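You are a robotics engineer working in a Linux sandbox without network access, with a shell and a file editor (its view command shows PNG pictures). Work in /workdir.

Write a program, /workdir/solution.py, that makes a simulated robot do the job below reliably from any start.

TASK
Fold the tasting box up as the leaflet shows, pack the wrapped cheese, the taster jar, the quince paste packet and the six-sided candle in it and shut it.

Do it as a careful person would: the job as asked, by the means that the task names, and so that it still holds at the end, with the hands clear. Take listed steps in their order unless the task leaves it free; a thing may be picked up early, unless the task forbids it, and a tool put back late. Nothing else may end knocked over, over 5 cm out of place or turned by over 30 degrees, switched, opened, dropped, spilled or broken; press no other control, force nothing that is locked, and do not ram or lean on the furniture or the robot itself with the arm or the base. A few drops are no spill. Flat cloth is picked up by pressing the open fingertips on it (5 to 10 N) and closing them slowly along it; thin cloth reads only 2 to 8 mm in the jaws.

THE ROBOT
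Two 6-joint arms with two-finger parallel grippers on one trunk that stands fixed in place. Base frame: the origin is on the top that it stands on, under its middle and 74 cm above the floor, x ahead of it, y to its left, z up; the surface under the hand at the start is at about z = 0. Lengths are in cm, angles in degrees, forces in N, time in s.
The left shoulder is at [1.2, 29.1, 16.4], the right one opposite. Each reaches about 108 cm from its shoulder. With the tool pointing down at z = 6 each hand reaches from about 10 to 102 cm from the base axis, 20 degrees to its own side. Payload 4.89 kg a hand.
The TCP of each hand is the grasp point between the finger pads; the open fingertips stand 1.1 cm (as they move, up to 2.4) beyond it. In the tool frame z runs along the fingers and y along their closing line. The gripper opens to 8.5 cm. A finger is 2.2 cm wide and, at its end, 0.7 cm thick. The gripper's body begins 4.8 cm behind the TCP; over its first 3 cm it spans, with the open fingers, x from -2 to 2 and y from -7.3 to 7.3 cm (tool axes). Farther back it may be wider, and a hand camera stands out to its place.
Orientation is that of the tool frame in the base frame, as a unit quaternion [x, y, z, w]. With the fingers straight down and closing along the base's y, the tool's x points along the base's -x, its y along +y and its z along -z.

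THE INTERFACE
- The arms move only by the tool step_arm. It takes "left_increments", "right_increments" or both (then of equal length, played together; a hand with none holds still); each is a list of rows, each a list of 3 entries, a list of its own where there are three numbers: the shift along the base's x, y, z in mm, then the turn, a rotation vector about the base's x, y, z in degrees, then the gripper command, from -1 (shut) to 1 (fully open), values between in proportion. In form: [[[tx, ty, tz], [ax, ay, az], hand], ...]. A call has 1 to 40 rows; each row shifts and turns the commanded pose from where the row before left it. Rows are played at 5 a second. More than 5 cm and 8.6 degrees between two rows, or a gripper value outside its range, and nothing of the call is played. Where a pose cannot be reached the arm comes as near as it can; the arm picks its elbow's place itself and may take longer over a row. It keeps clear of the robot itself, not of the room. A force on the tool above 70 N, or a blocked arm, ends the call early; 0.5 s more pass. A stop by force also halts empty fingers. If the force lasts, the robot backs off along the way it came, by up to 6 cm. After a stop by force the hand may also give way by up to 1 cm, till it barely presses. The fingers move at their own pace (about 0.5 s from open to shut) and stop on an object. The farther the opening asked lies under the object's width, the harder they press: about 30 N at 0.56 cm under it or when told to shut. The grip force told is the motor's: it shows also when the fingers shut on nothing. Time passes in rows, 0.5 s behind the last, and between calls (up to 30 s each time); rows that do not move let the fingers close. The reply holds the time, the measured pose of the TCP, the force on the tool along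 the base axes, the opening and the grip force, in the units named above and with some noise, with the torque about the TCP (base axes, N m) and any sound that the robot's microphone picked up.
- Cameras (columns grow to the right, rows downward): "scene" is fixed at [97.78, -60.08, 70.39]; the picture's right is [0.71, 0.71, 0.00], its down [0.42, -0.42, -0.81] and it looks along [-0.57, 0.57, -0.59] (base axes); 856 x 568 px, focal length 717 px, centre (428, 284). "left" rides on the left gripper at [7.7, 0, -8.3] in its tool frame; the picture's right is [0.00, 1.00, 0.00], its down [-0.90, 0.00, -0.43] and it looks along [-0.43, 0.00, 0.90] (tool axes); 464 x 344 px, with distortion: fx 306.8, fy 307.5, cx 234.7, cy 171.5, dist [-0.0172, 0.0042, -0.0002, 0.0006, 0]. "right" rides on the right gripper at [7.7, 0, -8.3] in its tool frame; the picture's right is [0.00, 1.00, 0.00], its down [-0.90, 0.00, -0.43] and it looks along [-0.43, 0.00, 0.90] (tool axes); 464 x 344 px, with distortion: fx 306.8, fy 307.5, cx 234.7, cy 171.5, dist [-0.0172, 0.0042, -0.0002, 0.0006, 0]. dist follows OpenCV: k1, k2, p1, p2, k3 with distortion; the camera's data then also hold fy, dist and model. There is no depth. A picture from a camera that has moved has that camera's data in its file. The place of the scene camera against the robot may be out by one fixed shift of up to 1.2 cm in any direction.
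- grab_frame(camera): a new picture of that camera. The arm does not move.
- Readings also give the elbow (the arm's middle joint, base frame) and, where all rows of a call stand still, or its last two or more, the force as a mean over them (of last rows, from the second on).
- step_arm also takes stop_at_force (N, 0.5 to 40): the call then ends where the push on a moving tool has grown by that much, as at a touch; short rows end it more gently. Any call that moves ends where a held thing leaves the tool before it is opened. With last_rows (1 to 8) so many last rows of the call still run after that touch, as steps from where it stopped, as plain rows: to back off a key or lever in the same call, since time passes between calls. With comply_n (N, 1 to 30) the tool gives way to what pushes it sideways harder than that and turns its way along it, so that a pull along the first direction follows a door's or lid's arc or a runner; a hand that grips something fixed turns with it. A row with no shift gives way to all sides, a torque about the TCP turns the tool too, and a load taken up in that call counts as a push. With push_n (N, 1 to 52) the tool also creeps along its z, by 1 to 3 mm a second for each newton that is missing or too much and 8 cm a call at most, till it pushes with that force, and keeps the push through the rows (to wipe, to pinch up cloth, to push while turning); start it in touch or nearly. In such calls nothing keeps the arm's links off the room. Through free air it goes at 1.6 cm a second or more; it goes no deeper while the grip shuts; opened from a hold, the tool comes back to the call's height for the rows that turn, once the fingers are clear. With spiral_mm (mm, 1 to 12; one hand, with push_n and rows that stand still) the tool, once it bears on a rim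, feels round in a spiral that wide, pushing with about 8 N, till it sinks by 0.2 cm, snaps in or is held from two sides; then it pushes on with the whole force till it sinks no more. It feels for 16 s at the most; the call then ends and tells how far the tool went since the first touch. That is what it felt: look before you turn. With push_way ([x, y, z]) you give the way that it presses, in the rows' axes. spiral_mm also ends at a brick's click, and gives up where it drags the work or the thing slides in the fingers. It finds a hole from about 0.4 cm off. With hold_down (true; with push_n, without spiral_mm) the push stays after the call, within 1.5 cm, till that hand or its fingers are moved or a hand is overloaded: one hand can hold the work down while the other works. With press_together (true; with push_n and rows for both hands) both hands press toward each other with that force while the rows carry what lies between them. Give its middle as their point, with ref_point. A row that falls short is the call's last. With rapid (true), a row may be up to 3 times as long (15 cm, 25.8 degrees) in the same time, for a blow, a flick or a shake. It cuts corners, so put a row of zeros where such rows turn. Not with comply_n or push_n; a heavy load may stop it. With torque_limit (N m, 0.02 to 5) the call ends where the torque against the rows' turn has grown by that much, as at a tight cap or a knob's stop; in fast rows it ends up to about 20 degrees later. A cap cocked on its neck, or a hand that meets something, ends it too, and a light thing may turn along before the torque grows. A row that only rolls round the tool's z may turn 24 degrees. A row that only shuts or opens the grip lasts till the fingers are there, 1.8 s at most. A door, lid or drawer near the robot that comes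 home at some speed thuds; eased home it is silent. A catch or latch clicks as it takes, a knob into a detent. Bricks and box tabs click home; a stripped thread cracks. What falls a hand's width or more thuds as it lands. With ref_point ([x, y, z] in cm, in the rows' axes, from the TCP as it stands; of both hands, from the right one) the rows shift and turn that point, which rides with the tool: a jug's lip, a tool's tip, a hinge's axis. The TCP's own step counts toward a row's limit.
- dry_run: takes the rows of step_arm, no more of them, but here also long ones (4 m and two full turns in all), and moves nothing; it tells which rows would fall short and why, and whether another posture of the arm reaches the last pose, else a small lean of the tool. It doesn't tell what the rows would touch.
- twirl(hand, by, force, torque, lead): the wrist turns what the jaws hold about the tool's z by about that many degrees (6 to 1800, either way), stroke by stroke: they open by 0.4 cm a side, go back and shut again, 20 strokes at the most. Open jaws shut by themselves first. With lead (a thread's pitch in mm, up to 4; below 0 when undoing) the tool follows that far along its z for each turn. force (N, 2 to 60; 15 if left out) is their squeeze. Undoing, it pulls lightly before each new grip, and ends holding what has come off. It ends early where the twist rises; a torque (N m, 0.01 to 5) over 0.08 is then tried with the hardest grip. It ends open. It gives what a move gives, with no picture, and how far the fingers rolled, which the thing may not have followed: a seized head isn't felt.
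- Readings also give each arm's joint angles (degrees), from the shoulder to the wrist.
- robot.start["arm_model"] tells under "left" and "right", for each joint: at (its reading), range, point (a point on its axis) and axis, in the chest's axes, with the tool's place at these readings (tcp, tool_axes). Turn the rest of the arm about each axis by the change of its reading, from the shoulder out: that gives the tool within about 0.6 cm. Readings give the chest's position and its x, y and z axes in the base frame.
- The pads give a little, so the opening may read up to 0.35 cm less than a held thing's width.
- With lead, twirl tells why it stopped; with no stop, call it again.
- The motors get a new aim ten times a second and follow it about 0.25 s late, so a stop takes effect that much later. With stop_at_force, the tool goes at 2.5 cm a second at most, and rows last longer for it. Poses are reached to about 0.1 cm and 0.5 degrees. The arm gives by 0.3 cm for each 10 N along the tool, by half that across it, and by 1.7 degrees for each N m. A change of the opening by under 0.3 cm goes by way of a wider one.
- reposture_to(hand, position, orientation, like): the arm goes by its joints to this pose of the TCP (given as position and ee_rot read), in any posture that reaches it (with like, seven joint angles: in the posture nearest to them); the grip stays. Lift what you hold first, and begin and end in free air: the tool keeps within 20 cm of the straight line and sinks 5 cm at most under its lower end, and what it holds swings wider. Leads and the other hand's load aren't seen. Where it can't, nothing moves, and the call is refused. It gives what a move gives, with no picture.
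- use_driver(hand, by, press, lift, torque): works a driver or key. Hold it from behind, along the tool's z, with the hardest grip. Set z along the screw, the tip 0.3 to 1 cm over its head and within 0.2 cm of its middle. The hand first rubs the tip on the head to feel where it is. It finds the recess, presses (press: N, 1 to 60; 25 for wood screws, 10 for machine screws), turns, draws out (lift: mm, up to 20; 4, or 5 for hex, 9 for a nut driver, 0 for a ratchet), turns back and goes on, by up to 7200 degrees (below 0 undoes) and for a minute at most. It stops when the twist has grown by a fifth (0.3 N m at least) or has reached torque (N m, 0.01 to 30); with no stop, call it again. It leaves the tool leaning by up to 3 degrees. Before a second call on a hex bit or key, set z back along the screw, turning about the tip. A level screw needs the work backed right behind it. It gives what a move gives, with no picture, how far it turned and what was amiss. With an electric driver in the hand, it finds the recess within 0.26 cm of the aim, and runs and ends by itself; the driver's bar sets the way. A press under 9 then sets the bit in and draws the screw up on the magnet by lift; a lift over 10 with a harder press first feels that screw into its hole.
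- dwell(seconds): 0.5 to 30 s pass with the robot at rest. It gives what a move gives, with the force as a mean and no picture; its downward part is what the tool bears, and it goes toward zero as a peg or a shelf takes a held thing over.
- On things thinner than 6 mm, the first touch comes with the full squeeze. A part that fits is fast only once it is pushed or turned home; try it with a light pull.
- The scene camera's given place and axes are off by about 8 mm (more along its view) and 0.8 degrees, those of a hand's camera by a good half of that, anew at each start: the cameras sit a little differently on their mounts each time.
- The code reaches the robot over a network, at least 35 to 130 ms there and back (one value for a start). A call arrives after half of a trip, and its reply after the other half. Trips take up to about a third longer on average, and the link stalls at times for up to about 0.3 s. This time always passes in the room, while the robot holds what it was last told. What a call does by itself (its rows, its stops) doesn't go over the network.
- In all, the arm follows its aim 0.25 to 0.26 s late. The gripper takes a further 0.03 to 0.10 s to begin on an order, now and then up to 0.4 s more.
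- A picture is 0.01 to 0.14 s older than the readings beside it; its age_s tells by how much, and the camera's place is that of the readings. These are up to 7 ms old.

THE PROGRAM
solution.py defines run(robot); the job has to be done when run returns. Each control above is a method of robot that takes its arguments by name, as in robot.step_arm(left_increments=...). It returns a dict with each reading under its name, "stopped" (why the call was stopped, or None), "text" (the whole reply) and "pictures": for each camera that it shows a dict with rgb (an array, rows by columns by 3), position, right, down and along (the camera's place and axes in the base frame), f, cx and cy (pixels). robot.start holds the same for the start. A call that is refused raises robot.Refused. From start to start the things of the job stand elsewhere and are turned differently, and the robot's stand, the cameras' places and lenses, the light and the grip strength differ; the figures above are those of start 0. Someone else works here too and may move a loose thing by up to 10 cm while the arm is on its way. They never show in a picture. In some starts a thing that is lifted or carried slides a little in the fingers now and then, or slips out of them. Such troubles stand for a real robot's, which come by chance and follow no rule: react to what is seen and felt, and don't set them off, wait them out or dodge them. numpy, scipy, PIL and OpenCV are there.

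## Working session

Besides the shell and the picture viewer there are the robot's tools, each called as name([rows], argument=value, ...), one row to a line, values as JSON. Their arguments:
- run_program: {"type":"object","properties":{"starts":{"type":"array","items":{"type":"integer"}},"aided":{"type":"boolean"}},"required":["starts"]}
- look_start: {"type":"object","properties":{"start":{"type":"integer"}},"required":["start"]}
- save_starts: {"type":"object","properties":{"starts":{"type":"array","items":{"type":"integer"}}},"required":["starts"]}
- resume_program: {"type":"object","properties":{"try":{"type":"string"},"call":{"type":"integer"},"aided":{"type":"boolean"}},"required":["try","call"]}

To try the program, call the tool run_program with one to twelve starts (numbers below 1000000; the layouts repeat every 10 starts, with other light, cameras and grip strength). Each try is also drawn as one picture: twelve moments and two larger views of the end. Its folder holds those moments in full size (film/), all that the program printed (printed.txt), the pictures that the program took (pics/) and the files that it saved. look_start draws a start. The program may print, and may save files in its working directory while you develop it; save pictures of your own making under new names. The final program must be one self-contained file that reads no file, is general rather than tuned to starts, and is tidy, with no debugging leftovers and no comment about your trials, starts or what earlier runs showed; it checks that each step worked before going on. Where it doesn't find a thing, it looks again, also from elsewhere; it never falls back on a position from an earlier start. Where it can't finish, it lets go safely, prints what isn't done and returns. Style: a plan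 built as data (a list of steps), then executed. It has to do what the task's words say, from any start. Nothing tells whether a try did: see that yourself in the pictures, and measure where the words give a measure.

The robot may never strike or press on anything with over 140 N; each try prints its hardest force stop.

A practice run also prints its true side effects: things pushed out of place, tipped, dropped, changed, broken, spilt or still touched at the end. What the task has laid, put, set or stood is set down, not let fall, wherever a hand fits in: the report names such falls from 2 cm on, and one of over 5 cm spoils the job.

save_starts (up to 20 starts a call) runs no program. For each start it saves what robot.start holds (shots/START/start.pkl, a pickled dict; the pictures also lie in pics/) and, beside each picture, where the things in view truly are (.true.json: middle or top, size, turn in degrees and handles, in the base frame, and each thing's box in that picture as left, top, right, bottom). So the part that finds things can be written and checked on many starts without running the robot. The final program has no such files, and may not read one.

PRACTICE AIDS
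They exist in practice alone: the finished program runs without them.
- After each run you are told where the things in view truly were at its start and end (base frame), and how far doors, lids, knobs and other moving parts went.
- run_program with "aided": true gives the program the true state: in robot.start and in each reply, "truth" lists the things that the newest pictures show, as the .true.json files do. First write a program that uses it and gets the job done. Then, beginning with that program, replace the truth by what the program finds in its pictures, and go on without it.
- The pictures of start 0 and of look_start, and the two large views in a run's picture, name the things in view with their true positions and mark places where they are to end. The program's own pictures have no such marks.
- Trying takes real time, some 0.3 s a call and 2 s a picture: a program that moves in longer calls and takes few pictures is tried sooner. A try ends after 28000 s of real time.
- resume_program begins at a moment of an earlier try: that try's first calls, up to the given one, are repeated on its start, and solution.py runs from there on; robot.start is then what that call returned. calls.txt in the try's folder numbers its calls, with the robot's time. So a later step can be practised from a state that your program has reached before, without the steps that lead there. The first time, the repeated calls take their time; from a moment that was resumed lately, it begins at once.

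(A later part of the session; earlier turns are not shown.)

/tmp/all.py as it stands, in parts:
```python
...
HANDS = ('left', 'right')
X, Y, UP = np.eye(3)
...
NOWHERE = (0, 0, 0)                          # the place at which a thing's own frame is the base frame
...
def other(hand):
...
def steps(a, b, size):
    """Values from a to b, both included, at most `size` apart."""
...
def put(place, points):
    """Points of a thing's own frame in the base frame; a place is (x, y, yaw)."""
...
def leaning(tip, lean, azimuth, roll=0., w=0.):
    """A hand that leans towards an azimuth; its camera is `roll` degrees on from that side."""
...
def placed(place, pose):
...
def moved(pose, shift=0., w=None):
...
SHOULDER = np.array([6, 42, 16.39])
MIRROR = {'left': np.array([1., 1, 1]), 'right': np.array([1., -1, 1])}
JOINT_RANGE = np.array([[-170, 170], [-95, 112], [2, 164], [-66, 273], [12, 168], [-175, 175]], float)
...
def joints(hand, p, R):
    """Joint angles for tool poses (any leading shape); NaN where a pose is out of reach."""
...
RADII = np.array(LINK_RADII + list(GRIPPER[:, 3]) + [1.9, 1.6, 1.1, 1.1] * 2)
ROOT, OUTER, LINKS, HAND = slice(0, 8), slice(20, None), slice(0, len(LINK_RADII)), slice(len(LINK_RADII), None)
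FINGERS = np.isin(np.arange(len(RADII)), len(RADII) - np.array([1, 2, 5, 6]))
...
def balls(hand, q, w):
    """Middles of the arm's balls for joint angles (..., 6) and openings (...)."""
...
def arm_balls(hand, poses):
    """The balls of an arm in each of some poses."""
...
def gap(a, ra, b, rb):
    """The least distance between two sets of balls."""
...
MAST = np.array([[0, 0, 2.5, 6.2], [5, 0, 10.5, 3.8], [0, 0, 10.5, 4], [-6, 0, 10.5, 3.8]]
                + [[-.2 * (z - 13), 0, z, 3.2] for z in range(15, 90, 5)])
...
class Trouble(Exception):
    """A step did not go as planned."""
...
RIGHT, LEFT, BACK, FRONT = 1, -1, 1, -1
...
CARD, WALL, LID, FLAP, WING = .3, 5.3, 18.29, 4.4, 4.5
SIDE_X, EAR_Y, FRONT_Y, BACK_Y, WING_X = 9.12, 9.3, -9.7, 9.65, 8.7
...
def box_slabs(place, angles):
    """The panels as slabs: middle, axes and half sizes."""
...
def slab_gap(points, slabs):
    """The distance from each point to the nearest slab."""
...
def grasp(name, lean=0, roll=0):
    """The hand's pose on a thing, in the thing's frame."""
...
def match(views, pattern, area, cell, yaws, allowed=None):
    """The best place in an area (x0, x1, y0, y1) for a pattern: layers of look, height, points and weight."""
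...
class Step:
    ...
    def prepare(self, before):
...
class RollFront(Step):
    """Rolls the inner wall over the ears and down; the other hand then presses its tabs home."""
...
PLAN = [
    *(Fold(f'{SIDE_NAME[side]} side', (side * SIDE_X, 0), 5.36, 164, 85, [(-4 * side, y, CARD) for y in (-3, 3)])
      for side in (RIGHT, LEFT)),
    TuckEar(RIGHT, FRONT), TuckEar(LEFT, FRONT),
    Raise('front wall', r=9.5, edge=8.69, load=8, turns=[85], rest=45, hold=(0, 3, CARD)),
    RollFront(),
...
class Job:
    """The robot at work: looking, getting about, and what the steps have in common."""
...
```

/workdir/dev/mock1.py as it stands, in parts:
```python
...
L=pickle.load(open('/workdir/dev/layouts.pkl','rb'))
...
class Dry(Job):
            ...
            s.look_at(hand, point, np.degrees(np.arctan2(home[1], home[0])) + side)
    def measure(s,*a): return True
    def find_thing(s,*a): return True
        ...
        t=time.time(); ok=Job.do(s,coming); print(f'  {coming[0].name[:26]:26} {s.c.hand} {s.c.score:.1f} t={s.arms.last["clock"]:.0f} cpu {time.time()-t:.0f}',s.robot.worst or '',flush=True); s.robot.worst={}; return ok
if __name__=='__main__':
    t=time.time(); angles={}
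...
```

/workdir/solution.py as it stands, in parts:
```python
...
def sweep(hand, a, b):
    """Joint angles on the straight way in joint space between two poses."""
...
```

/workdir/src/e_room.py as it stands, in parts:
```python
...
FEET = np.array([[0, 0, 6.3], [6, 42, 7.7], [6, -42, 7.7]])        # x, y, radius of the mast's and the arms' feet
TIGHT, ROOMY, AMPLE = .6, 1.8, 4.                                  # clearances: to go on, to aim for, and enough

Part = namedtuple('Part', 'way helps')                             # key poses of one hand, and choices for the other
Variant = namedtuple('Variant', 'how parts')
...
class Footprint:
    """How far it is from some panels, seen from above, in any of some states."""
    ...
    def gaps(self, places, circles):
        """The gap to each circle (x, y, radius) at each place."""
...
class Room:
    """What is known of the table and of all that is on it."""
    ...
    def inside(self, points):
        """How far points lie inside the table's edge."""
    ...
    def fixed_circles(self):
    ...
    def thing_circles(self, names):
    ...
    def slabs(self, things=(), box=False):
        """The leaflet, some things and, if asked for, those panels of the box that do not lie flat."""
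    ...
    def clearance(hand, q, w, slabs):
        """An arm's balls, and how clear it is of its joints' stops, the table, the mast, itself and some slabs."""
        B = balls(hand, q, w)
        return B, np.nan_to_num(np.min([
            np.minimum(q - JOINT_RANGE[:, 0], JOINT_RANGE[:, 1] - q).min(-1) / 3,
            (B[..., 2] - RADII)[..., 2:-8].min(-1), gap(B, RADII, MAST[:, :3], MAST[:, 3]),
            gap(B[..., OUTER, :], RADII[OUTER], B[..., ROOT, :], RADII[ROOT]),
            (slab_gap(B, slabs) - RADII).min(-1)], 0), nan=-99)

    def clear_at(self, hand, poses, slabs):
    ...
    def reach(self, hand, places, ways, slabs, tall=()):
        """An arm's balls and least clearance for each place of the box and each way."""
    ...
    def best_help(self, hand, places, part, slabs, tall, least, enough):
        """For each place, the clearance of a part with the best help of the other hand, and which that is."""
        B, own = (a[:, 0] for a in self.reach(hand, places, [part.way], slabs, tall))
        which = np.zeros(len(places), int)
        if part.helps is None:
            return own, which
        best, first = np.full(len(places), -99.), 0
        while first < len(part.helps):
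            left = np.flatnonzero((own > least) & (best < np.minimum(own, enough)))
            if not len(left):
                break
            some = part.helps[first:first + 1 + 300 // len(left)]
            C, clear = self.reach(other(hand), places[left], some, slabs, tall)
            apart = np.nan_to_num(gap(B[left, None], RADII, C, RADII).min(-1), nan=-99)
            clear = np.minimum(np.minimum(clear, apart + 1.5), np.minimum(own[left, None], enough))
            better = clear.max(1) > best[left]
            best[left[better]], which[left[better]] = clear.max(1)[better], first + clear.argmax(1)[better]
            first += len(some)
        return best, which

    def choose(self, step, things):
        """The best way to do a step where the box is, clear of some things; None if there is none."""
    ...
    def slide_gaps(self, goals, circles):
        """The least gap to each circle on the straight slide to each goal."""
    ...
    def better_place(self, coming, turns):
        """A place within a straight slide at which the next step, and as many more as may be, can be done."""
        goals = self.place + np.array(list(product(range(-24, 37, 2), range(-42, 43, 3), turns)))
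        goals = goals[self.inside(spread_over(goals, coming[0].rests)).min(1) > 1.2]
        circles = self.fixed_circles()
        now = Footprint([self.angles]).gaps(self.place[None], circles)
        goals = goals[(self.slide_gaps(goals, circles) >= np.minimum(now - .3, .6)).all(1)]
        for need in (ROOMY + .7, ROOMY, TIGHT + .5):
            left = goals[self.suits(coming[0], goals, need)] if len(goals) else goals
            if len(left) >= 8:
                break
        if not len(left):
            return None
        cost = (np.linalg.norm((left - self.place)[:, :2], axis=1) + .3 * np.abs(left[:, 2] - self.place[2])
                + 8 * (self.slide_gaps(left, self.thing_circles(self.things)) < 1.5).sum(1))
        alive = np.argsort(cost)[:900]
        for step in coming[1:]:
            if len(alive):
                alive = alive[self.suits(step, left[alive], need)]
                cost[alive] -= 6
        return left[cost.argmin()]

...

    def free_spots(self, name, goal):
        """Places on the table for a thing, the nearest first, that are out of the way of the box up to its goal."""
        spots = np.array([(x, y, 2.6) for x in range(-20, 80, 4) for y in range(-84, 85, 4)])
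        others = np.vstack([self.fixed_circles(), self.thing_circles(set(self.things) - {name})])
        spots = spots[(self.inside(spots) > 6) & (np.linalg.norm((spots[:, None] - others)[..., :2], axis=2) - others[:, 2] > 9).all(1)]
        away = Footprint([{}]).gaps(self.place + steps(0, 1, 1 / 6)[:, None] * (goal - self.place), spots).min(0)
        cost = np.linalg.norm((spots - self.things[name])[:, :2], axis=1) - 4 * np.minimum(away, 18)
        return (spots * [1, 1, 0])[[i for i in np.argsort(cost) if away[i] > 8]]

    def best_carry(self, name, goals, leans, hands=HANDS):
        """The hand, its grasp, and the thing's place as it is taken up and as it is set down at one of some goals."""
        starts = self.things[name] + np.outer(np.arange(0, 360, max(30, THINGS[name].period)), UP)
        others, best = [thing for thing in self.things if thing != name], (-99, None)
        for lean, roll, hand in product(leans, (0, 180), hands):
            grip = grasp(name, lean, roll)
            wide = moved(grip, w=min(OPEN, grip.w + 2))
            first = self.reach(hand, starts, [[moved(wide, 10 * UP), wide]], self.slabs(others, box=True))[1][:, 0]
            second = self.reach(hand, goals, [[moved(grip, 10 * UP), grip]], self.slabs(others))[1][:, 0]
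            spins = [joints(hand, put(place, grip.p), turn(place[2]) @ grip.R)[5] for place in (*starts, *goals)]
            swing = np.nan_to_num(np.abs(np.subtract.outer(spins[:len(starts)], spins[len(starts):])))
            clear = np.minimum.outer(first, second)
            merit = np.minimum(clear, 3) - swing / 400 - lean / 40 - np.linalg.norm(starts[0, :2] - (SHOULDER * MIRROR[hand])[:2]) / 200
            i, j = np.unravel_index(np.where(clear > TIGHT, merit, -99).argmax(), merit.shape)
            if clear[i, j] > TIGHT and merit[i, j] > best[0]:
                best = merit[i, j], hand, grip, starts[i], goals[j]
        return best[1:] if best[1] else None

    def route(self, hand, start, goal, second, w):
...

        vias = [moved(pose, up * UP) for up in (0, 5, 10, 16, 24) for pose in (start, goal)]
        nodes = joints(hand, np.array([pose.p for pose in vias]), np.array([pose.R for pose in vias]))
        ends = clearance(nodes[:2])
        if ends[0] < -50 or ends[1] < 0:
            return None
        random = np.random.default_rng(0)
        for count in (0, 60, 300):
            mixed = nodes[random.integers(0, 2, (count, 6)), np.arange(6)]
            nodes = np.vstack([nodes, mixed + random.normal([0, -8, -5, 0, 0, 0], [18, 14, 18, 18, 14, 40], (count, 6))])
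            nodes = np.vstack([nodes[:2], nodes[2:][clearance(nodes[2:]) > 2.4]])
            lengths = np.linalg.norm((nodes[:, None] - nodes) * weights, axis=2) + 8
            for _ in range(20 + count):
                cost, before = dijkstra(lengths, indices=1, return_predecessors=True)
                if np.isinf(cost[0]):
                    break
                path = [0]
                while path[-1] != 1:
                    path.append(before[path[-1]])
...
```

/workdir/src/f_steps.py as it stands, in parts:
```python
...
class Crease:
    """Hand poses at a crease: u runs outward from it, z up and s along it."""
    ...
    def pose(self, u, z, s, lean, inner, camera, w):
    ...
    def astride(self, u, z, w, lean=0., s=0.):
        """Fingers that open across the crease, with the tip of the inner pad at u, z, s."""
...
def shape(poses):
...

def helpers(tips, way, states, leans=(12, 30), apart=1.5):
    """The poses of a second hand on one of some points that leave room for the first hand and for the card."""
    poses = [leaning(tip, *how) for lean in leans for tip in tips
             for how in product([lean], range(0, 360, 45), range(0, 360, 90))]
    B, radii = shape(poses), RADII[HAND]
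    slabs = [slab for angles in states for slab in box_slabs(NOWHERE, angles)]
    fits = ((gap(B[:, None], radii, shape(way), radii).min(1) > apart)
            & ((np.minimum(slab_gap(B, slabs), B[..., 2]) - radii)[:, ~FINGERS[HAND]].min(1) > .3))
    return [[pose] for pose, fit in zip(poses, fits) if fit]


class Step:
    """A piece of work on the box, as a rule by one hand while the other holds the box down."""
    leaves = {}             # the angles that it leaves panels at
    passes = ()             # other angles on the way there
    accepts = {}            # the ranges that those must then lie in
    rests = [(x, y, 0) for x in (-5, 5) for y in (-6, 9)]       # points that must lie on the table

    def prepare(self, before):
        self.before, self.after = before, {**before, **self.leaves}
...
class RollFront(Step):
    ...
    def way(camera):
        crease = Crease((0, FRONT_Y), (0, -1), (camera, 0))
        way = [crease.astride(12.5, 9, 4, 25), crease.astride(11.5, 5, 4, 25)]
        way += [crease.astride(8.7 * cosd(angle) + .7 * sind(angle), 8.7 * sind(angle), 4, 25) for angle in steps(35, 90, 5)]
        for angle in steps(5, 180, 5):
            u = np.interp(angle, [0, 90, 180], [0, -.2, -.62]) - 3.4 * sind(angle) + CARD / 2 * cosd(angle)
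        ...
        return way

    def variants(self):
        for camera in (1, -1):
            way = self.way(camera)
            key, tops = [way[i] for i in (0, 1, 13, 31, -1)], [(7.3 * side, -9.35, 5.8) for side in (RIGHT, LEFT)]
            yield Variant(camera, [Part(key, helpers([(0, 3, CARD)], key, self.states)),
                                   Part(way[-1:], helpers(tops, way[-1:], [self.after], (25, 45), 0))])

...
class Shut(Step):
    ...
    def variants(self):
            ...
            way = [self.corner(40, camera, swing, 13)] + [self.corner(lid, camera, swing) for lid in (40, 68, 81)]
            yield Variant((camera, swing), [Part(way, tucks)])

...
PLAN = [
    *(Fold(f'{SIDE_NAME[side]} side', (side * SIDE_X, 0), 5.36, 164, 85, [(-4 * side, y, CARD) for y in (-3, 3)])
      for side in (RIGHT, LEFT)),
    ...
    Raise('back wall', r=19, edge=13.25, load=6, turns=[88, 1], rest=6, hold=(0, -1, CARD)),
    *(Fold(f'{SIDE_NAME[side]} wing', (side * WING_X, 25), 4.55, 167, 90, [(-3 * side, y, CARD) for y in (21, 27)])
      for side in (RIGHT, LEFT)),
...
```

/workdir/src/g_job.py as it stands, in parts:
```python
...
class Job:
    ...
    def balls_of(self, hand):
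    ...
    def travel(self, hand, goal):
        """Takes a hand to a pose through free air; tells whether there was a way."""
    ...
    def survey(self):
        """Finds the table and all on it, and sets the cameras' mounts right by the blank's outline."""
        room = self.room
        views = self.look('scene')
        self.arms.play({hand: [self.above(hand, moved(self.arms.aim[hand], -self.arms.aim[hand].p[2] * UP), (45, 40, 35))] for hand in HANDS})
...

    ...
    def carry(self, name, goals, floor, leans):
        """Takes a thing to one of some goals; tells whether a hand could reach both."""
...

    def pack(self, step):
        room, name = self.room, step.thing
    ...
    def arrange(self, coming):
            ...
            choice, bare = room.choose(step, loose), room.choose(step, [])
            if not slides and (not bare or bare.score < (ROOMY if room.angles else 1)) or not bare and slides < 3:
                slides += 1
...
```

```bash
cd /workdir; python3 - <<'EOF'
p='/workdir/src/e_room.py'; s=open(p).read()
s=s.replace("(slab_gap(B, slabs) - RADII).min(-1)], 0), nan=-99)","(slab_gap(B, slabs) - RADII)[..., 2:].min(-1)], 0), nan=-99)")
open(p,'w').write(s)
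p='/workdir/src/f_steps.py'; s=open(p).read()
s=s.replace("[(-4 * side, y, CARD) for y in (-3, 3)])","[(-x * side, y, CARD) for x in (4, 2) for y in (-3.5, 3.5)])")
s=s.replace("[(-3 * side, y, CARD) for y in (21, 27)])","[(-x * side, y, CARD) for x in (3.5, 1.5) for y in (21, 28)])")
open(p,'w').write(s)
EOF
timeout 550 python3 dev/mock1.py 5
```

```text
prepare 1.2 [[106, 30], [22, 10], [22, 20], [22, 20], [49, 49, 49, 49], [23, 21, 23, 21], [13, 13], [13, 13], [39, 35, 35, 39], [54, 12], [9, 5], [46, 26], [0, 0], [0, 0], [0, 0], [0, 0], [0, 0, 0, 0], [14, 14, 14, 14, 14, 14, 14, 14, 14, 14, 14, 14], [6, 6, 6, 6, 6, 6]]
== 5
survey 73 {}
  fold up the right side     right 4.0 t=125 cpu 0 
  fold up the left side      left 3.4 t=174 cpu 0 
  tuck in the right front ea right 4.0 t=202 cpu 0 
  tuck in the left front ear right 4.0 t=228 cpu 0 
  raise the front wall       right 4.0 t=260 cpu 0 
roll the inner wall over and click its tabs home: the candle cannot be moved to a better place
roll the inner wall over and click its tabs home: the candle cannot be moved to a better place
roll the inner wall over and click its tabs home: the candle cannot be moved to a better place
roll the inner wall over and click its tabs home: the candle cannot be moved to a better place
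  roll the inner wall over a right 4.0 t=276 cpu 22 
left 14 calls 98
```

```bash
cd /workdir; cat > dev/why.py <<'EOF'
exec(open('/workdir/dev/mock1.py').read().split("if __name__")[0])
angles={}
for step in PLAN: step.prepare(angles); angles=step.after
def room(k,i,place=None):
    r=Room(); d=L[k]; r.table,r.leaflet,r.place,r.things=d['table'],d['leaflet'],d['place'].copy() if place is None else np.array(place,float),dict(d['things']); r.angles=PLAN[i].before; return r
def parts(hand,poses,slabs):
    p,R,w=map(np.array,zip(*poses)); q=joints(hand,p,R); B=balls(hand,q,w)
    d=dict(joint=np.minimum(q - JOINT_RANGE[:, 0], JOINT_RANGE[:, 1] - q)/3,table=(B[..., 2] - RADII)[..., 2:-8],mast=gap(B, RADII, MAST[:, :3], MAST[:, 3])[:,None],self=gap(B[..., OUTER, :], RADII[OUTER], B[..., ROOT, :], RADII[ROOT])[:,None],slab=(slab_gap(B, slabs) - RADII)[...,2:])
    if np.isnan(q).any(): return 'unreach'
    n=min(d,key=lambda n:d[n].min()); return f'{n}{tuple(map(int,np.unravel_index(d[n].argmin(),d[n].shape)))}={d[n].min():.1f}'
def why(r,i,things=()):
    st=PLAN[i]; here=r.place[None]; sl=r.slabs(things); print(st.name,'rests',r.inside(put(r.place,st.rests)).min().round(1),'sweep',st.sweep.gaps(here,r.fixed_circles()).min().round(1))
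    for v in st.options:
        print(' ',v.how,end=': ')
        for h in HANDS:
            for p in v.parts: print(h[0],parts(h,[placed(r.place,x) for x in p.way],sl),'help',r.best_help(h,here,p,sl,st.tall,0,4)[0].round(1),end='; ')
        print()
EOF
cat > /tmp/t.py <<'EOF'
exec(open('/workdir/dev/why.py').read())
r=room(5,5); why(r,5)
print(r.free_spots('candle',r.place)[:5]); s=r.free_spots('candle',r.place)[0]; goals=s+np.outer(range(0,360,45),UP)
print([r.clear_at(h,[placed(g,grasp('candle')) for g in goals],r.slabs(r.things,True))[1] for h in HANDS]); print(r.best_carry('candle',goals,(0,20,35)))
print(parts('left',[placed(r.things['candle'],grasp('candle'))],r.slabs()))
EOF
python3 /tmp/t.py
```

```text
roll the inner wall over and click its tabs home rests 10.4 sweep 14.9
  1: l unreach help [-99.]; l slab(0, 4)=6.2 help [4.]; r joint(3, 5)=-0.9 help [-99.]; r joint(0, 5)=3.0 help [2.3]; 
  -1: l unreach help [-99.]; l slab(0, 4)=6.2 help [4.]; r table(4, 28)=8.8 help [4.]; r table(0, 28)=8.8 help [1.7]; 
[[56. 52.  0.]
 [56. 56.  0.]
 [52. 56.  0.]
 [52. 52.  0.]
 [48. 56.  0.]]
[array([-3.4, -3.4, -3.4, -3.4, -3.4, -3.4, -3.4, -3.4]), array([-99., -99., -99., -99., -99., -99., -99., -99.])]
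None
slab(0, 3)=-0.2
```

```bash
cd /workdir; python3 - <<'EOF'
p='/workdir/src/e_room.py'; s=open(p).read()
s=s.replace('''            apart = np.nan_to_num(gap(B[left, None], RADII, C, RADII).min(-1), nan=-99)
            clear = np.minimum(np.minimum(clear, apart + 1.5), np.minimum(own[left, None], enough))
''','''            apart = np.minimum(gap(B[left, None], RADII, C[..., LINKS, :], RADII[LINKS]),
                               gap(B[left, None][..., LINKS, :], RADII[LINKS], C[..., HAND, :], RADII[HAND]))
            clear = np.fmin(np.minimum(clear, np.minimum(own[left, None], enough)), apart.min(-1) + .5)
''')
old=s[s.index("    def free_spots("):s.index("    def best_carry(")]
new='''    def free_places(self, name, goal, hands):
        """Places for a thing that are out of the box's way up to its goal, and that some hands can reach upright."""
        spots = np.array([(x, y, 2.6) for x in range(-20, 80, 4) for y in range(-84, 85, 4)])
        others = np.vstack([self.fixed_circles(), self.thing_circles(set(self.things) - {name})])
        spots = spots[(self.inside(spots) > 6) & (np.linalg.norm((spots[:, None] - others)[..., :2], axis=2) - others[:, 2] > 9).all(1)]
        away = Footprint([{}]).gaps(self.place + steps(0, 1, 1 / 6)[:, None] * (goal - self.place), spots).min(0)
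        cost = np.linalg.norm((spots - self.things[name])[:, :2], axis=1) - 4 * np.minimum(away, 18)
        places = np.array([(*spots[i, :2], yaw) for i in np.argsort(cost) if away[i] > 7 for yaw in range(0, 360, 90)]).reshape(-1, 3)
        way = [moved(grasp(name), 10 * UP), grasp(name)]
        fit = {hand: self.reach(hand, places, [way], self.slabs())[1][:, 0] > 3 for hand in HANDS}
        return np.vstack([places[fit[hand] & fit[second]][:8] for hand in hands for second in HANDS])

'''
s=s.replace(old,new).replace("def best_carry(self, name, goals, leans, hands=HANDS):","def best_carry(self, name, goals, leans):").replace("product(leans, (0, 180), hands)","product(leans, (0, 180), HANDS)")
open(p,'w').write(s)
p='/workdir/src/g_job.py'; s=open(p).read()
old=s[s.index("        room = self.room\n        for spot in room.free_spots"):s.index("    def pack(self")]
new='''        goals = self.room.free_places(name, goal, hands)
        if not len(goals) or not self.carry(name, goals, 0, (0, 20, 35)):
            raise Trouble(f'the {name} cannot be moved to a better place')

'''
s=s.replace(old,new)
open(p,'w').write(s)
p='/workdir/src/f_steps.py'; s=open(p).read()
old=s[s.index("def helpers("):s.index("class Step:")]
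new='''def leaving_room(helps, way, states=(), apart=1.5):
    """Those ways of a second hand that keep clear of the first hand's way, the table and the box in some states."""
    B, radii = np.array([shape(some) for some in helps]), RADII[HAND]
    slabs = [slab for angles in states for slab in box_slabs(NOWHERE, angles)]
    fits = ((gap(B[:, :, None], radii, shape(way), radii).min((1, 2)) > apart)
            & ((np.minimum(slab_gap(B, slabs), B[..., 2]) - radii)[..., ~FINGERS[HAND]].min((1, 2)) > .3))
    return [some for some, fit in zip(helps, fits) if fit]


def helpers(tips, way, states, leans=(12, 30), apart=1.5):
    """The ways in which a second hand can have its fingertips on one of some points."""
    hows = product(leans, tips, range(0, 360, 45), range(0, 360, 90))
    return leaving_room([[leaning(tip, lean, *how)] for lean, tip, *how in hows], way, states, apart)


'''
s=s.replace(old,new).replace("yield Variant((camera, swing), [Part(way, tucks)])","yield Variant((camera, swing), [Part(way, leaving_room(tucks, way, apart=0))])")
open(p,'w').write(s)
EOF
timeout 550 python3 dev/mock1.py 5 0
```

```text
prepare 1.2 [[106, 30], [22, 10], [22, 20], [22, 20], [49, 49, 49, 49], [23, 21, 23, 21], [13, 13], [13, 13], [39, 35, 35, 39], [54, 12], [9, 5], [46, 26], [0, 0], [0, 0], [0, 0], [0, 0], [0, 0, 0, 0], [14, 14, 14, 14, 14, 14, 14, 14, 14, 14, 14, 14], [6, 6, 6, 6, 6, 6]]
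== 5
survey 73 {}
  fold up the right side     right 4.0 t=126 cpu 0 
  fold up the left side      left 3.4 t=177 cpu 0 
  tuck in the right front ea right 4.0 t=206 cpu 0 
  tuck in the left front ear right 4.0 t=232 cpu 0 
  raise the front wall       right 4.0 t=264 cpu 0 
     park candle [ 61.3  30.1 149. ] -> [ 56. -48.  90.]
     stroke [48.5 -5.1  3.4] -> [ 44.5  -5.1 -19.1] goal [ 44.5  -5.1 -19.1]
  roll the inner wall over a right 1.3 t=364 cpu 6 
  tuck in the right back ear left 2.7 t=390 cpu 0 
  tuck in the left back ear  left 3.5 t=422 cpu 0 
  raise the back wall        left 3.8 t=476 cpu 0 
  fold up the right wing     right 4.0 t=519 cpu 0 
  fold up the left wing      left 2.8 t=565 cpu 0 
     stroke [ 44.5  -5.1 -19.1] -> [42.5 -8.1 -4.1] goal [42.5 -8.1 -4.1]
  fold up the flap           left 2.5 t=633 cpu 6 
  pack the cheese            left 4.0 t=656 cpu 0 
  pack the jar               left 4.0 t=681 cpu 0 
  pack the quince paste      left 4.0 t=703 cpu 0 
  pack the candle            left 4.0 t=728 cpu 0 
  lift the lid               right 2.8 t=754 cpu 0 
     stroke [42.5 -8.1 -4.1] -> [ 38.5 -20.1  -4.1] goal [ 38.5 -20.1  -4.1]
  bend the lid forward       left 2.5 t=813 cpu 17 
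     stroke [ 38.5 -20.1  -4.1] -> [ 42.5 -29.1 -11.6] goal [ 42.5 -29.1 -11.6]
shut the box: there is no way for the arms
shut the box: there is no way for the arms
shut the box: there is no way for the arms
shut the box: there is no way for the arms
  shut the box               left 1.8 t=936 cpu 19 
left 1 calls 339
== 0
survey 73 {}
  fold up the right side     right 3.2 t=125 cpu 0 
  fold up the left side      left 4.0 t=176 cpu 0 
  tuck in the right front ea right 3.9 t=205 cpu 0 
  tuck in the left front ear right 3.6 t=233 cpu 0 
  raise the front wall       right 4.0 t=264 cpu 0 
     stroke [ 50.6 -12.3 -15. ] -> [ 44.6   5.7 -15. ] goal [ 44.6   5.7 -15. ]
  roll the inner wall over a right 3.2 t=331 cpu 8 
  tuck in the right back ear left 2.7 t=357 cpu 0 
  tuck in the left back ear  left 3.0 t=388 cpu 0 
  raise the back wall        left 1.7 t=441 cpu 0 
fold up the right wing: there is no way for the arms
fold up the right wing: there is no way for the arms
fold up the right wing: there is no way for the arms
fold up the right wing: there is no way for the arms
  fold up the right wing     left 1.7 t=509 cpu 83 
left 10 calls 192
```

```bash
cd /workdir; cat > /tmp/t.py <<'EOF'
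exec(open('/workdir/dev/why.py').read())
r=room(5,5,(47.3,-4.4,2)); why(r,5)
W=RollFront.way(-1)[-1]; P=leaning((7,-9.25,5.8),45,90,90)
a,b=arm_balls('right',[placed(r.place,W)])[0],arm_balls('left',[placed(r.place,P)])[0]
d=np.linalg.norm(a[:,None]-b,axis=2)-RADII[:,None]-RADII; print(d.min(),np.unravel_index(d.argmin(),d.shape),parts('left',[placed(r.place,P)],r.slabs()))
for v in PLAN[5].options:
  for (P,) in v.parts[1].helps:
    a,b=arm_balls('right',[placed(r.place,v.parts[1].way[0])])[0],arm_balls('left',[placed(r.place,P)])[0]
    d=np.linalg.norm(a[:,None]-b,axis=2)-RADII[:,None]-RADII
    if not np.isnan(d.min()): print(v.how,P.p,P.R[:,0],round(d.min(),1),np.array(np.unravel_index(d.argmin(),d.shape)),parts('left',[placed(r.place,P)],r.slabs()))
EOF
python3 /tmp/t.py
```

```text
roll the inner wall over and click its tabs home rests 11.7 sweep 13.2
  1: l unreach help [-99.]; l slab(0, 4)=6.7 help [4.]; r joint(2, 5)=-1.3 help [-99.]; r joint(0, 5)=3.9 help [2.9]; 
  -1: l unreach help [-99.]; l slab(0, 4)=6.7 help [4.]; r table(4, 28)=8.8 help [4.]; r table(0, 28)=8.8 help [2.2]; 
-0.7446901862567743 (np.int64(34), np.int64(39)) slab(0, 4)=2.5
1 [-8.  -8.6  8. ] [-0.6  0.6 -0.4] 0.8 [33 30] slab(0, 21)=4.4
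1 [-8.3 -9.3  8. ] [-0.9  0.  -0.4] -1.4 [23 27] slab(0, 21)=3.7
1 [ -8.  -10.1   8. ] [-0.6 -0.6 -0.4] -3.5 [23 27] table(0, 0)=10.1
1 [ 9.  -9.3  7.5] [ 0.7  0.  -0.7] 0.2 [31 30] slab(0, 5)=-3.4
1 [ 9.  -9.3  7.5] [-0.7  0.   0.7] 0.2 [31 30] slab(0, 5)=-3.4
1 [ 8.5 -8.2  7.5] [ 0.5  0.5 -0.7] 0.5 [31 30] slab(0, 4)=-0.3
1 [ 8.5 -8.2  7.5] [-0.5 -0.5  0.7] 0.5 [31 30] slab(0, 4)=-0.3
1 [-8.5 -8.2  7.5] [-0.5  0.5 -0.7] 3.4 [33 36] slab(0, 21)=-3.3
1 [-8.5 -8.2  7.5] [-0.7 -0.7 -0. ] 1.0 [33 39] slab(0, 21)=-3.3
1 [-8.5 -8.2  7.5] [ 0.5 -0.5  0.7] 2.7 [28 31] slab(0, 21)=-3.3
1 [-8.5 -8.2  7.5] [0.7 0.7 0. ] 1.0 [33 35] slab(0, 21)=-3.3
1 [-9.  -9.3  7.5] [-0.7  0.  -0.7] 4.7 [34 40] slab(0, 21)=-4.4
1 [-9.  -9.3  7.5] [-0. -1. -0.] 1.8 [33 39] slab(0, 21)=-4.4
1 [-9.  -9.3  7.5] [ 0.7 -0.   0.7] 2.3 [24 31] slab(0, 21)=-4.4
1 [-9.  -9.3  7.5] [0. 1. 0.] 1.8 [33 35] slab(0, 21)=-4.4
1 [ -8.5 -10.5   7.5] [-0.5 -0.5 -0.7] -3.6 [23 20] table(0, 29)=5.8
1 [ -8.5 -10.5   7.5] [ 0.7 -0.7 -0. ] -3.6 [23 20] joint(0, 5)=7.1
1 [ -8.5 -10.5   7.5] [0.5 0.5 0.7] -3.6 [23 20] mast(0, 0)=7.5
1 [ -8.5 -10.5   7.5] [-0.7  0.7  0. ] -3.6 [23 20] mast(0, 0)=7.5
-1 [ 8.3 -9.3  8. ] [ 0.9  0.  -0.4] 1.8 [34 30] slab(0, 5)=0.1
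-1 [ 8.  -8.6  8. ] [ 0.6  0.6 -0.4] 0.8 [34 30] slab(0, 4)=2.2
-1 [  8.  -10.1   8. ] [ 0.6 -0.6 -0.4] -0.3 [26 23] slab(0, 5)=-1.8
-1 [ 9.  -9.3  7.5] [ 0.7  0.  -0.7] 4.7 [33 36] slab(0, 5)=-3.4
-1 [ 9.  -9.3  7.5] [ 0.  1. -0.] 1.8 [34 39] slab(0, 5)=-3.4
-1 [ 9.  -9.3  7.5] [-0.7  0.   0.7] 3.2 [28 31] slab(0, 5)=-3.4
-1 [ 9.  -9.3  7.5] [-0. -1.  0.] 1.8 [34 35] slab(0, 5)=-3.4
-1 [ 8.5 -8.2  7.5] [ 0.5  0.5 -0.7] 3.4 [34 40] slab(0, 4)=-0.3
-1 [ 8.5 -8.2  7.5] [-0.7  0.7  0. ] 1.0 [34 39] slab(0, 4)=-0.3
-1 [ 8.5 -8.2  7.5] [-0.5 -0.5  0.7] 2.7 [28 31] slab(0, 4)=-0.3
-1 [ 8.5 -8.2  7.5] [ 0.7 -0.7  0. ] 1.0 [34 35] slab(0, 4)=-0.3
-1 [-8.5 -8.2  7.5] [-0.5  0.5 -0.7] 0.5 [31 30] slab(0, 21)=-3.3
-1 [-8.5 -8.2  7.5] [ 0.5 -0.5  0.7] 0.5 [31 30] slab(0, 21)=-3.3
-1 [-9.  -9.3  7.5] [-0.7  0.  -0.7] 0.2 [31 30] slab(0, 21)=-4.4
-1 [-9.  -9.3  7.5] [ 0.7 -0.   0.7] 0.2 [31 30] slab(0, 21)=-4.4
-1 [ -8.5 -10.5   7.5] [-0.5 -0.5 -0.7] -3.6 [23 20] table(0, 29)=5.8
-1 [ -8.5 -10.5   7.5] [0.5 0.5 0.7] -3.6 [23 20] mast(0, 0)=7.5
```

```bash
cd /workdir; python3 - <<'EOF'
p='/workdir/src/f_steps.py'; s=open(p).read()
old=s[s.index("        crease = Crease((0, FRONT_Y), (0, -1), (camera, 0))"):s.index("        way = [crease.astride(12.5")]
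s=s.replace(old,"        crease = Crease((2.5 * camera, FRONT_Y), (0, -1), (camera, 0))\n")
s=s.replace("[(7.3 * side, -9.35, 5.8) for side in (RIGHT, LEFT)]","[(-x * camera, -9.35, 5.8) for x in (6, 7.5)]").replace("(25, 45), 0))","(15, 30, 45), .5))")
open(p,'w').write(s)
p='/workdir/dev/mock1.py'; s=open(p).read()
s=s.replace("    def measure(s,*a)","""    def travel(s,hand,goal):
        t=time.time(); ok=Job.travel(s,hand,goal)
        if not ok and os.environ.get('V'): print('       no route',hand,s.arms.pose(hand).p,s.clear_at(hand,[s.arms.pose(hand)],s.balls_of(other(hand))),'->',goal.p,s.clear_at(hand,[goal]),s.clear_at(hand,[goal],s.balls_of(other(hand))),round(time.time()-t,1))
        return ok
    def measure(s,*a)""")
open(p,'w').write(s)
EOF
V=1 timeout 550 python3 dev/mock1.py 5 0 | awk 'NR>1' | cut -c1-160 | head -70
```

```text
== 5
survey 73 {}
       no route left [11.4 23.4 59. ] [10.1] -> [43.9 -1.5 10.6] [10.1] [-6.] 0.0
  fold up the right side     right 4.0 t=126 cpu 0 
  fold up the left side      left 3.4 t=177 cpu 0 
  tuck in the right front ea right 4.0 t=206 cpu 0 
  tuck in the left front ear right 4.0 t=232 cpu 0 
  raise the front wall       right 4.0 t=264 cpu 0 
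  roll the inner wall over a right 3.6 t=311 cpu 0 
  tuck in the right back ear left 2.4 t=340 cpu 0 
  tuck in the left back ear  left 3.6 t=374 cpu 0 
     stroke [48.5 -5.1  3.4] -> [ 52.5 -14.1   3.4] goal [ 52.5 -14.1   3.4]
       no route right [ 66.1 -28.6  36.7] [4.2] -> [ 53.1 -15.1  10.6] [7.6] [-3.] 0.0
  raise the back wall        left 3.7 t=452 cpu 6 
  fold up the right wing     right 4.0 t=504 cpu 0 
  fold up the left wing      left 3.3 t=552 cpu 0 
  fold up the flap           left 2.9 t=592 cpu 0 
  pack the cheese            right 4.0 t=614 cpu 0 
  pack the jar               right 4.0 t=645 cpu 0 
  pack the quince paste      left 4.0 t=671 cpu 0 
     park candle [ 61.3  30.1 149. ] -> [ 40.  36. 180.]
  pack the candle            left 4.0 t=725 cpu 0 
  lift the lid               left 2.5 t=748 cpu 0 
     stroke [ 52.5 -14.1   3.4] -> [ 50.5 -14.1  25.9] goal [ 50.5 -14.1  25.9]
  bend the lid forward       left 2.7 t=800 cpu 19 
     stroke [ 50.5 -14.1  25.9] -> [ 42.5 -29.1 -11.6] goal [ 42.5 -29.1 -11.6]
  shut the box               left 1.8 t=875 cpu 8 
left 0 calls 321
== 0
survey 73 {}
       no route left [39.5 37.1 55.7] [3.2] -> [47.4 -7.5 10.6] [8.1] [-3.3] 0.0
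  fold up the right side     right 3.2 t=125 cpu 0 
  fold up the left side      left 4.0 t=176 cpu 0 
  tuck in the right front ea right 3.9 t=205 cpu 0 
  tuck in the left front ear right 3.6 t=233 cpu 0 
  raise the front wall       right 4.0 t=264 cpu 0 
     stroke [ 50.6 -12.3 -15. ] -> [ 44.6   5.7 -15. ] goal [ 44.6   5.7 -15. ]
  roll the inner wall over a right 3.6 t=339 cpu 7 
       no route right [44.6 -4.1 21.5] [3.3] -> [40.4  3.7 10.6] [5.8] [-6.1] 0.0
  tuck in the right back ear left 2.7 t=373 cpu 0 
  tuck in the left back ear  left 3.0 t=405 cpu 0 
  raise the back wall        left 1.7 t=457 cpu 0 
       no route left [ 40.3 -36.4  11. ] [3.7] -> [32. 60. 11.] [3.7] [3.7] 3.4
       no route left [ 40.3 -36.4  11. ] [3.7] -> [32. 60. 11.] [3.7] [3.7] 3.4
       no route left [ 40.3 -36.4  11. ] [3.7] -> [32. 60. 11.] [3.7] [3.7] 3.3
       no route left [ 40.3 -36.4  11. ] [3.7] -> [32. 60. 11.] [3.7] [3.7] 3.4
       no route left [ 40.3 -36.4  11. ] [3.7] -> [32. 60. 11.] [3.7] [3.7] 3.2
       no route left [ 40.3 -36.4  11. ] [3.7] -> [32. 60. 11.] [3.7] [3.7] 3.3
fold up the right wing: there is no way for the arms
       no route left [ 40.3 -36.4  11. ] [3.7] -> [32. 60. 11.] [3.7] [3.7] 3.3
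       no route left [ 40.3 -36.4  11. ] [3.7] -> [32. 60. 11.] [3.7] [3.7] 3.3
       no route left [ 40.3 -36.4  11. ] [3.7] -> [32. 60. 11.] [3.7] [3.7] 3.1
       no route left [ 40.3 -36.4  11. ] [3.7] -> [32. 60. 11.] [3.7] [3.7] 3.1
       no route left [ 40.3 -36.4  11. ] [3.7] -> [32. 60. 11.] [3.7] [3.7] 3.2
       no route left [ 40.3 -36.4  11. ] [3.7] -> [32. 60. 11.] [3.7] [3.7] 3.1
fold up the right wing: there is no way for the arms
       no route left [ 40.3 -36.4  11. ] [3.7] -> [32. 60. 11.] [3.7] [3.7] 3.0
       no route left [ 40.3 -36.4  11. ] [3.7] -> [32. 60. 11.] [3.7] [3.7] 3.0
       no route left [ 40.3 -36.4  11. ] [3.7] -> [32. 60. 11.] [3.7] [3.7] 3.1
       no route left [ 40.3 -36.4  11. ] [3.7] -> [32. 60. 11.] [3.7] [3.7] 3.1
       no route left [ 40.3 -36.4  11. ] [3.7] -> [32. 60. 11.] [3.7] [3.7] 3.1
       no route left [ 40.3 -36.4  11. ] [3.7] -> [32. 60. 11.] [3.7] [3.7] 3.0
fold up the right wing: there is no way for the arms
       no route left [ 40.3 -36.4  11. ] [3.7] -> [32. 60. 11.] [3.7] [3.7] 3.1
       no route left [ 40.3 -36.4  11. ] [3.7] -> [32. 60. 11.] [3.7] [3.7] 3.1
       no route left [ 40.3 -36.4  11. ] [3.7] -> [32. 60. 11.] [3.7] [3.7] 3.1
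       no route left [ 40.3 -36.4  11. ] [3.7] -> [32. 60. 11.] [3.7] [3.7] 3.1
       no route left [ 40.3 -36.4  11. ] [3.7] -> [32. 60. 11.] [3.7] [3.7] 3.1
       no route left [ 40.3 -36.4  11. ] [3.7] -> [32. 60. 11.] [3.7] [3.7] 3.1
fold up the right wing: there is no way for the arms
```

```bash
cd /workdir
cat > /tmp/t.py <<'EOF'
exec(open('/workdir/dev/why.py').read())
r=room(0,9,(44.6,5.7,-15)); why(r,9,list(r.things)); print(r.things)
for n in r.things: print(n,(r.choose(PLAN[9],[n]) or (0,))[0])
print((r.choose(PLAN[9],[]) or (0,))[0])
print(r.free_places('jar',r.place,HANDS))
print(r.best_carry('jar',r.free_places('jar',r.place,['right']),(0,20,35)))
EOF
python3 /tmp/t.py
```

```text
fold up the right wing rests 7.1 sweep 25.7
  1: l slab(1, 3)=0.7 help [0.7]; r slab(0, 5)=-5.2 help [-99.]; 
  -1: l slab(1, 3)=0.7 help [0.7]; r slab(0, 5)=-5.2 help [-99.]; 
{'cheese': array([ 29. , -40.2,  36. ]), 'jar': array([  40.3,  -36.4, -117. ]), 'quince paste': array([ 24.7, -26.8,  66. ]), 'candle': array([ 31.4,  38.2, 139. ])}
cheese 0.7098973672090434
jar 0.7098973672090434
quince paste 0.7098973672090434
candle 0.7098973672090434
0.7098973672090434
[[ 40. -32.   0.]
 [ 40. -32.  90.]
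 [ 40. -32. 180.]
 [ 40. -32. 270.]
 [ 44. -32.   0.]
 [ 44. -32.  90.]
 [ 44. -32. 180.]
 [ 44. -32. 270.]
 [ 40. -32.   0.]
 [ 40. -32.  90.]
 [ 40. -32. 180.]
 [ 44. -32.   0.]
 [ 44. -32.  90.]
 [ 44. -32. 180.]
 [ 40. -28.   0.]
 [ 40. -28.  90.]
 [ 40. -32.   0.]
 [ 40. -32.  90.]
 [ 40. -32. 180.]
 [ 44. -32.   0.]
 [ 44. -32.  90.]
 [ 44. -32. 180.]
 [ 40. -28.   0.]
 [ 40. -28.  90.]
 [ 40. -36.   0.]
 [ 40. -36.  90.]
 [ 40. -36. 180.]
 [ 44. -36.   0.]
 [ 44. -36.  90.]
 [ 44. -36. 180.]
 [ 44. -40.   0.]
 [ 44. -40.  90.]]
('right', Pose(p=array([0., 0., 3.]), R=array([[ 0.,  1., -0.],
       [ 1., -0., -0.],
       [ 0.,  0., -1.]]), w=np.float64(4.8)), array([ 40.3, -36.4,  93. ]), array([ 44., -40.,  90.]))
```

```bash
cd /workdir; python3 - <<'EOF'
p='/workdir/src/e_room.py'; s=open(p).read()
s=s.replace('''            mixed = nodes[random.integers(0, 2, (count, 6)), np.arange(6)]
            nodes = np.vstack([nodes, mixed + random.normal([0, -8, -5, 0, 0, 0], [18, 14, 18, 18, 14, 40], (count, 6))])
''','''            between = nodes[0] + random.random((count, 6)) * (nodes[1] - nodes[0])
            between[::2, 1:3] = random.uniform([-30, 50], [30, 110], (count // 2, 2))
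            between += random.normal(0, [15, 10, 12, 0, 8, 30], (count, 6))
            between[:, 3] = between[:, 1] + between[:, 2] - random.uniform(*np.sort(nodes[:2] @ [0, 1, 1, -1, 0, 0]) + [-10, 10], count)
            nodes = np.vstack([nodes, between])
''')
s=s.replace("TIGHT, ROOMY, AMPLE = .6, 1.8, 4.  ","TIGHT, ROOMY, AMPLE = .6, 1.3, 4.  ")
s=s.replace("for need in (ROOMY + .7, ROOMY, TIGHT + .5):","for need in (ROOMY + .8, ROOMY + .2, TIGHT + .3):")
s=s.replace("+ 8 * (self.slide_gaps(left","+ 25 * (self.slide_gaps(left").replace("np.argsort(cost)[:900]","np.argsort(cost)[:1500]").replace("cost[alive] -= 6","cost[alive] -= 8")
s=s.replace('''            merit = np.minimum(clear, 3) - swing / 400 - lean / 40 - np.linalg.norm(starts[0, :2] - (SHOULDER * MIRROR[hand])[:2]) / 200
''','''            far = np.linalg.norm((starts[0] - SHOULDER * MIRROR[hand])[:2]) + np.linalg.norm((goals - starts[0])[:, :2], axis=1)
            merit = np.minimum(clear, 3) - swing / 400 - lean / 40 - far / 100
''')
open(p,'w').write(s)
p='/workdir/src/g_job.py'; s=open(p).read()
s=s.replace("bare.score < (ROOMY if room.angles else 1))","bare.score < ROOMY)")
open(p,'w').write(s)
EOF
cat > dev/brief.py <<'EOF'
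import sys,re
out=[]
for l in sys.stdin:
    m=re.match(r'  (\S.{25}) (left|right) ([\d.]+) t=(\d+) cpu (\d+) ?(.*)',l)
    if m: out.append(f"{m[2][0].upper()}{m[3]}"+(f"(cpu{m[5]})" if int(m[5])>3 else '')+m[6]); t=m[4]
    elif l.startswith('prepare'): pass
    elif l.startswith('left'): print(' '.join(out),'|',l.strip(),'t',t,flush=True); out=[]
    else: out.append('<'+re.sub(r'\s+',' ',re.sub(r'goal.*','',l.strip()))[:110]+'>')
print(' '.join(out))
EOF
(python3 dev/mock1.py 0 1 9 5 2 > /tmp/m1.txt 2>&1 & python3 dev/mock1.py 3 4 6 7 > /tmp/m2.txt 2>&1; wait); cat /tmp/m1.txt /tmp/m2.txt | python3 dev/brief.py
```

```text
<== 0> <survey 72 {}> R3.2 L4.0 R3.9 R3.6 R4.0 <stroke [ 50.6 -12.3 -15. ] -> [ 50.6 -9.3 -37.5] > R2.1(cpu8) R2.2 L4.0 L2.4 <stroke [ 50.6 -9.3 -37.5] -> [ 54.6 -21.3 22.5] > L2.3(cpu4) L2.2 L4.0 R4.0 R4.0 R4.0 R4.0 <stroke [ 54.6 -21.3 22.5] -> [ 50.6 -21.3 7.5] > R2.1(cpu6) L2.2 <stroke [ 50.6 -21.3 7.5] -> [ 48.6 -30.3 -0. ] > L1.5(cpu9) | left 0 calls 321 t 884
<== 1> <survey 71 {}> <park candle [ 39.9 36.2 111. ] -> [ 36. 56. 270.]> <stroke [52.5 -8.8 4.1] -> [44.9 -3.1 4.1] > L2.1 <stroke [44.9 -3.1 4.1] -> [ 46.9 5.9 -18.4] > R4.0(cpu6) R2.2 R2.8 R2.7 R4.0 L4.0 L4.0 L4.0 L3.6 <stroke [ 46.9 5.9 -18.4] -> [ 40.9 5.9 -18.4] > L2.7 L3.7 <pack the cheese: there is no way for the arms> <pack the cheese: there is no way for the arms> <pack the cheese: there is no way for the arms> <pack the cheese: there is no way for the arms> L4.0(cpu63) | left 7 calls 253 t 679
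<== 9> <survey 78 {}> R3.2 L3.7 R4.0 R3.9 R3.7 <stroke [ 48.8 -20.9 -7.7] -> [ 42.8 -20.9 -0.2] > R1.2(cpu7) L2.2 <stroke [ 42.8 -20.9 -0.2] -> [ 46.8 -26.9 -0.2] > L3.1(cpu5) L2.8 R2.2 L2.5 L4.0 R4.0 R4.0 L4.0 R4.0 L4.0 L2.6 <stroke [ 46.8 -26.9 -0.2] -> [ 48.8 -32.9 -0.2] > L1.5(cpu9) | left 0 calls 307 t 840
<== 5> <survey 72 {}> R4.0 L3.4 R4.0 R4.0 R4.0 R3.6 L2.4 L3.6 <stroke [48.5 -5.1 3.4] -> [ 52.5 -11.1 3.4] > L3.3(cpu6) R4.0 L2.7 L2.2 R4.0 R4.0 L4.0 <park candle [ 61.3 30.1 149. ] -> [ 40. 36. 180.]> L4.0 R2.6 <stroke [ 52.5 -11.1 3.4] -> [ 52.5 -11.1 33.4] > L2.2(cpu15) <stroke [ 52.5 -11.1 33.4] -> [ 52.5 -26.1 3.4] > L1.6(cpu6) | left 0 calls 320 t 866
<== 2> <survey 70 {}> L4.0 <stroke [27.6 7.6 33.3] -> [33.6 1.6 48.3] > R4.0 R4.0 R4.0 L4.0 R4.0 L4.0 R2.6 <stroke [33.6 1.6 48.3] -> [35.6 -4.4 3.3] > L2.1 L4.0 R2.2 R0.8 <pack the cheese: there is no way for the arms> <pack the cheese: there is no way for the arms> <pack the cheese: there is no way for the arms> <pack the cheese: there is no way for the arms> R4.0(cpu41) | left 7 calls 232 t 647
<== 3> <survey 69 {}> R3.7 <park candle [20.2 42.8 27. ] -> [ 20. 68. 270.]> <stroke [ 18.3 2.4 -25.2] -> [ 24.3 11.4 -10.2] > L2.8 R4.0 <stroke [ 24.3 11.4 -10.2] -> [ 24.3 20.4 -10.2] > L2.8 R4.0 R4.0 L4.0 <stroke [ 24.3 20.4 -10.2] -> [ 22.3 2.4 -10.2] > L3.0 R3.3 <fold up the right wing: the left arm cannot make way> L3.6(cpu7){'arms': -0.3} <park cheese [ 27.7 -22.2 81. ] -> [-16. -24. 180.]> <stroke [ 22.3 2.4 -10.2] -> [ 22.3 -9.6 -10.2] > R2.2 L2.2 L4.0 L4.0 R4.0 L4.0 L4.0 L2.6{'room right': 0.3} <stroke [ 22.3 -9.6 -10.2] -> [ 20.3 -9.6 -55.2] > L2.5 | left 0 calls 357 t 1008
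<== 4> <survey 71 {}> L4.0 <fold up the left side: there is no way for the arms> <fold up the left side: there is no way for the arms> <fold up the left side: the right arm cannot make way> <fold up the left side: the right arm cannot make way> L4.0(cpu20) | left 18 calls 58 t 164
<== 6> <survey 71 {}> L4.0 <stroke [24.5 4.2 13.8] -> [32.5 7.2 -1.2] > L3.4 R4.0 R2.6 R4.0 R1.2 L4.0 L3.1 L2.4 L4.0 <stroke [32.5 7.2 -1.2] -> [30.5 -7.8 -1.2] > R2.2 L2.5 L4.0 L4.0 L4.0 L4.0 L4.0 L4.0 <stroke [30.5 -7.8 -1.2] -> [ 26.5 -7.8 -61.2] > L2.6 | left 0 calls 311 t 854
<== 7> <survey 69 {}> R4.0 <park quince paste [ 27.2 -20.8 234. ] -> [-16. -24. 0.]> <stroke [ 21. 2.1 -19.8] -> [31. -3.9 10.2] > R2.5 R4.0 R3.7 L4.0 R4.0 L4.0 <stroke [31. -3.9 10.2] -> [ 31. -12.9 2.7] > L2.2 L3.0 L4.0 L4.0 L2.7 L4.0 L4.0 L4.0 L4.0 L4.0 L4.0 <stroke [ 31. -12.9 2.7] -> [ 27. -6.9 -57.3] > L2.8 | left 0 calls 322 t 894
```

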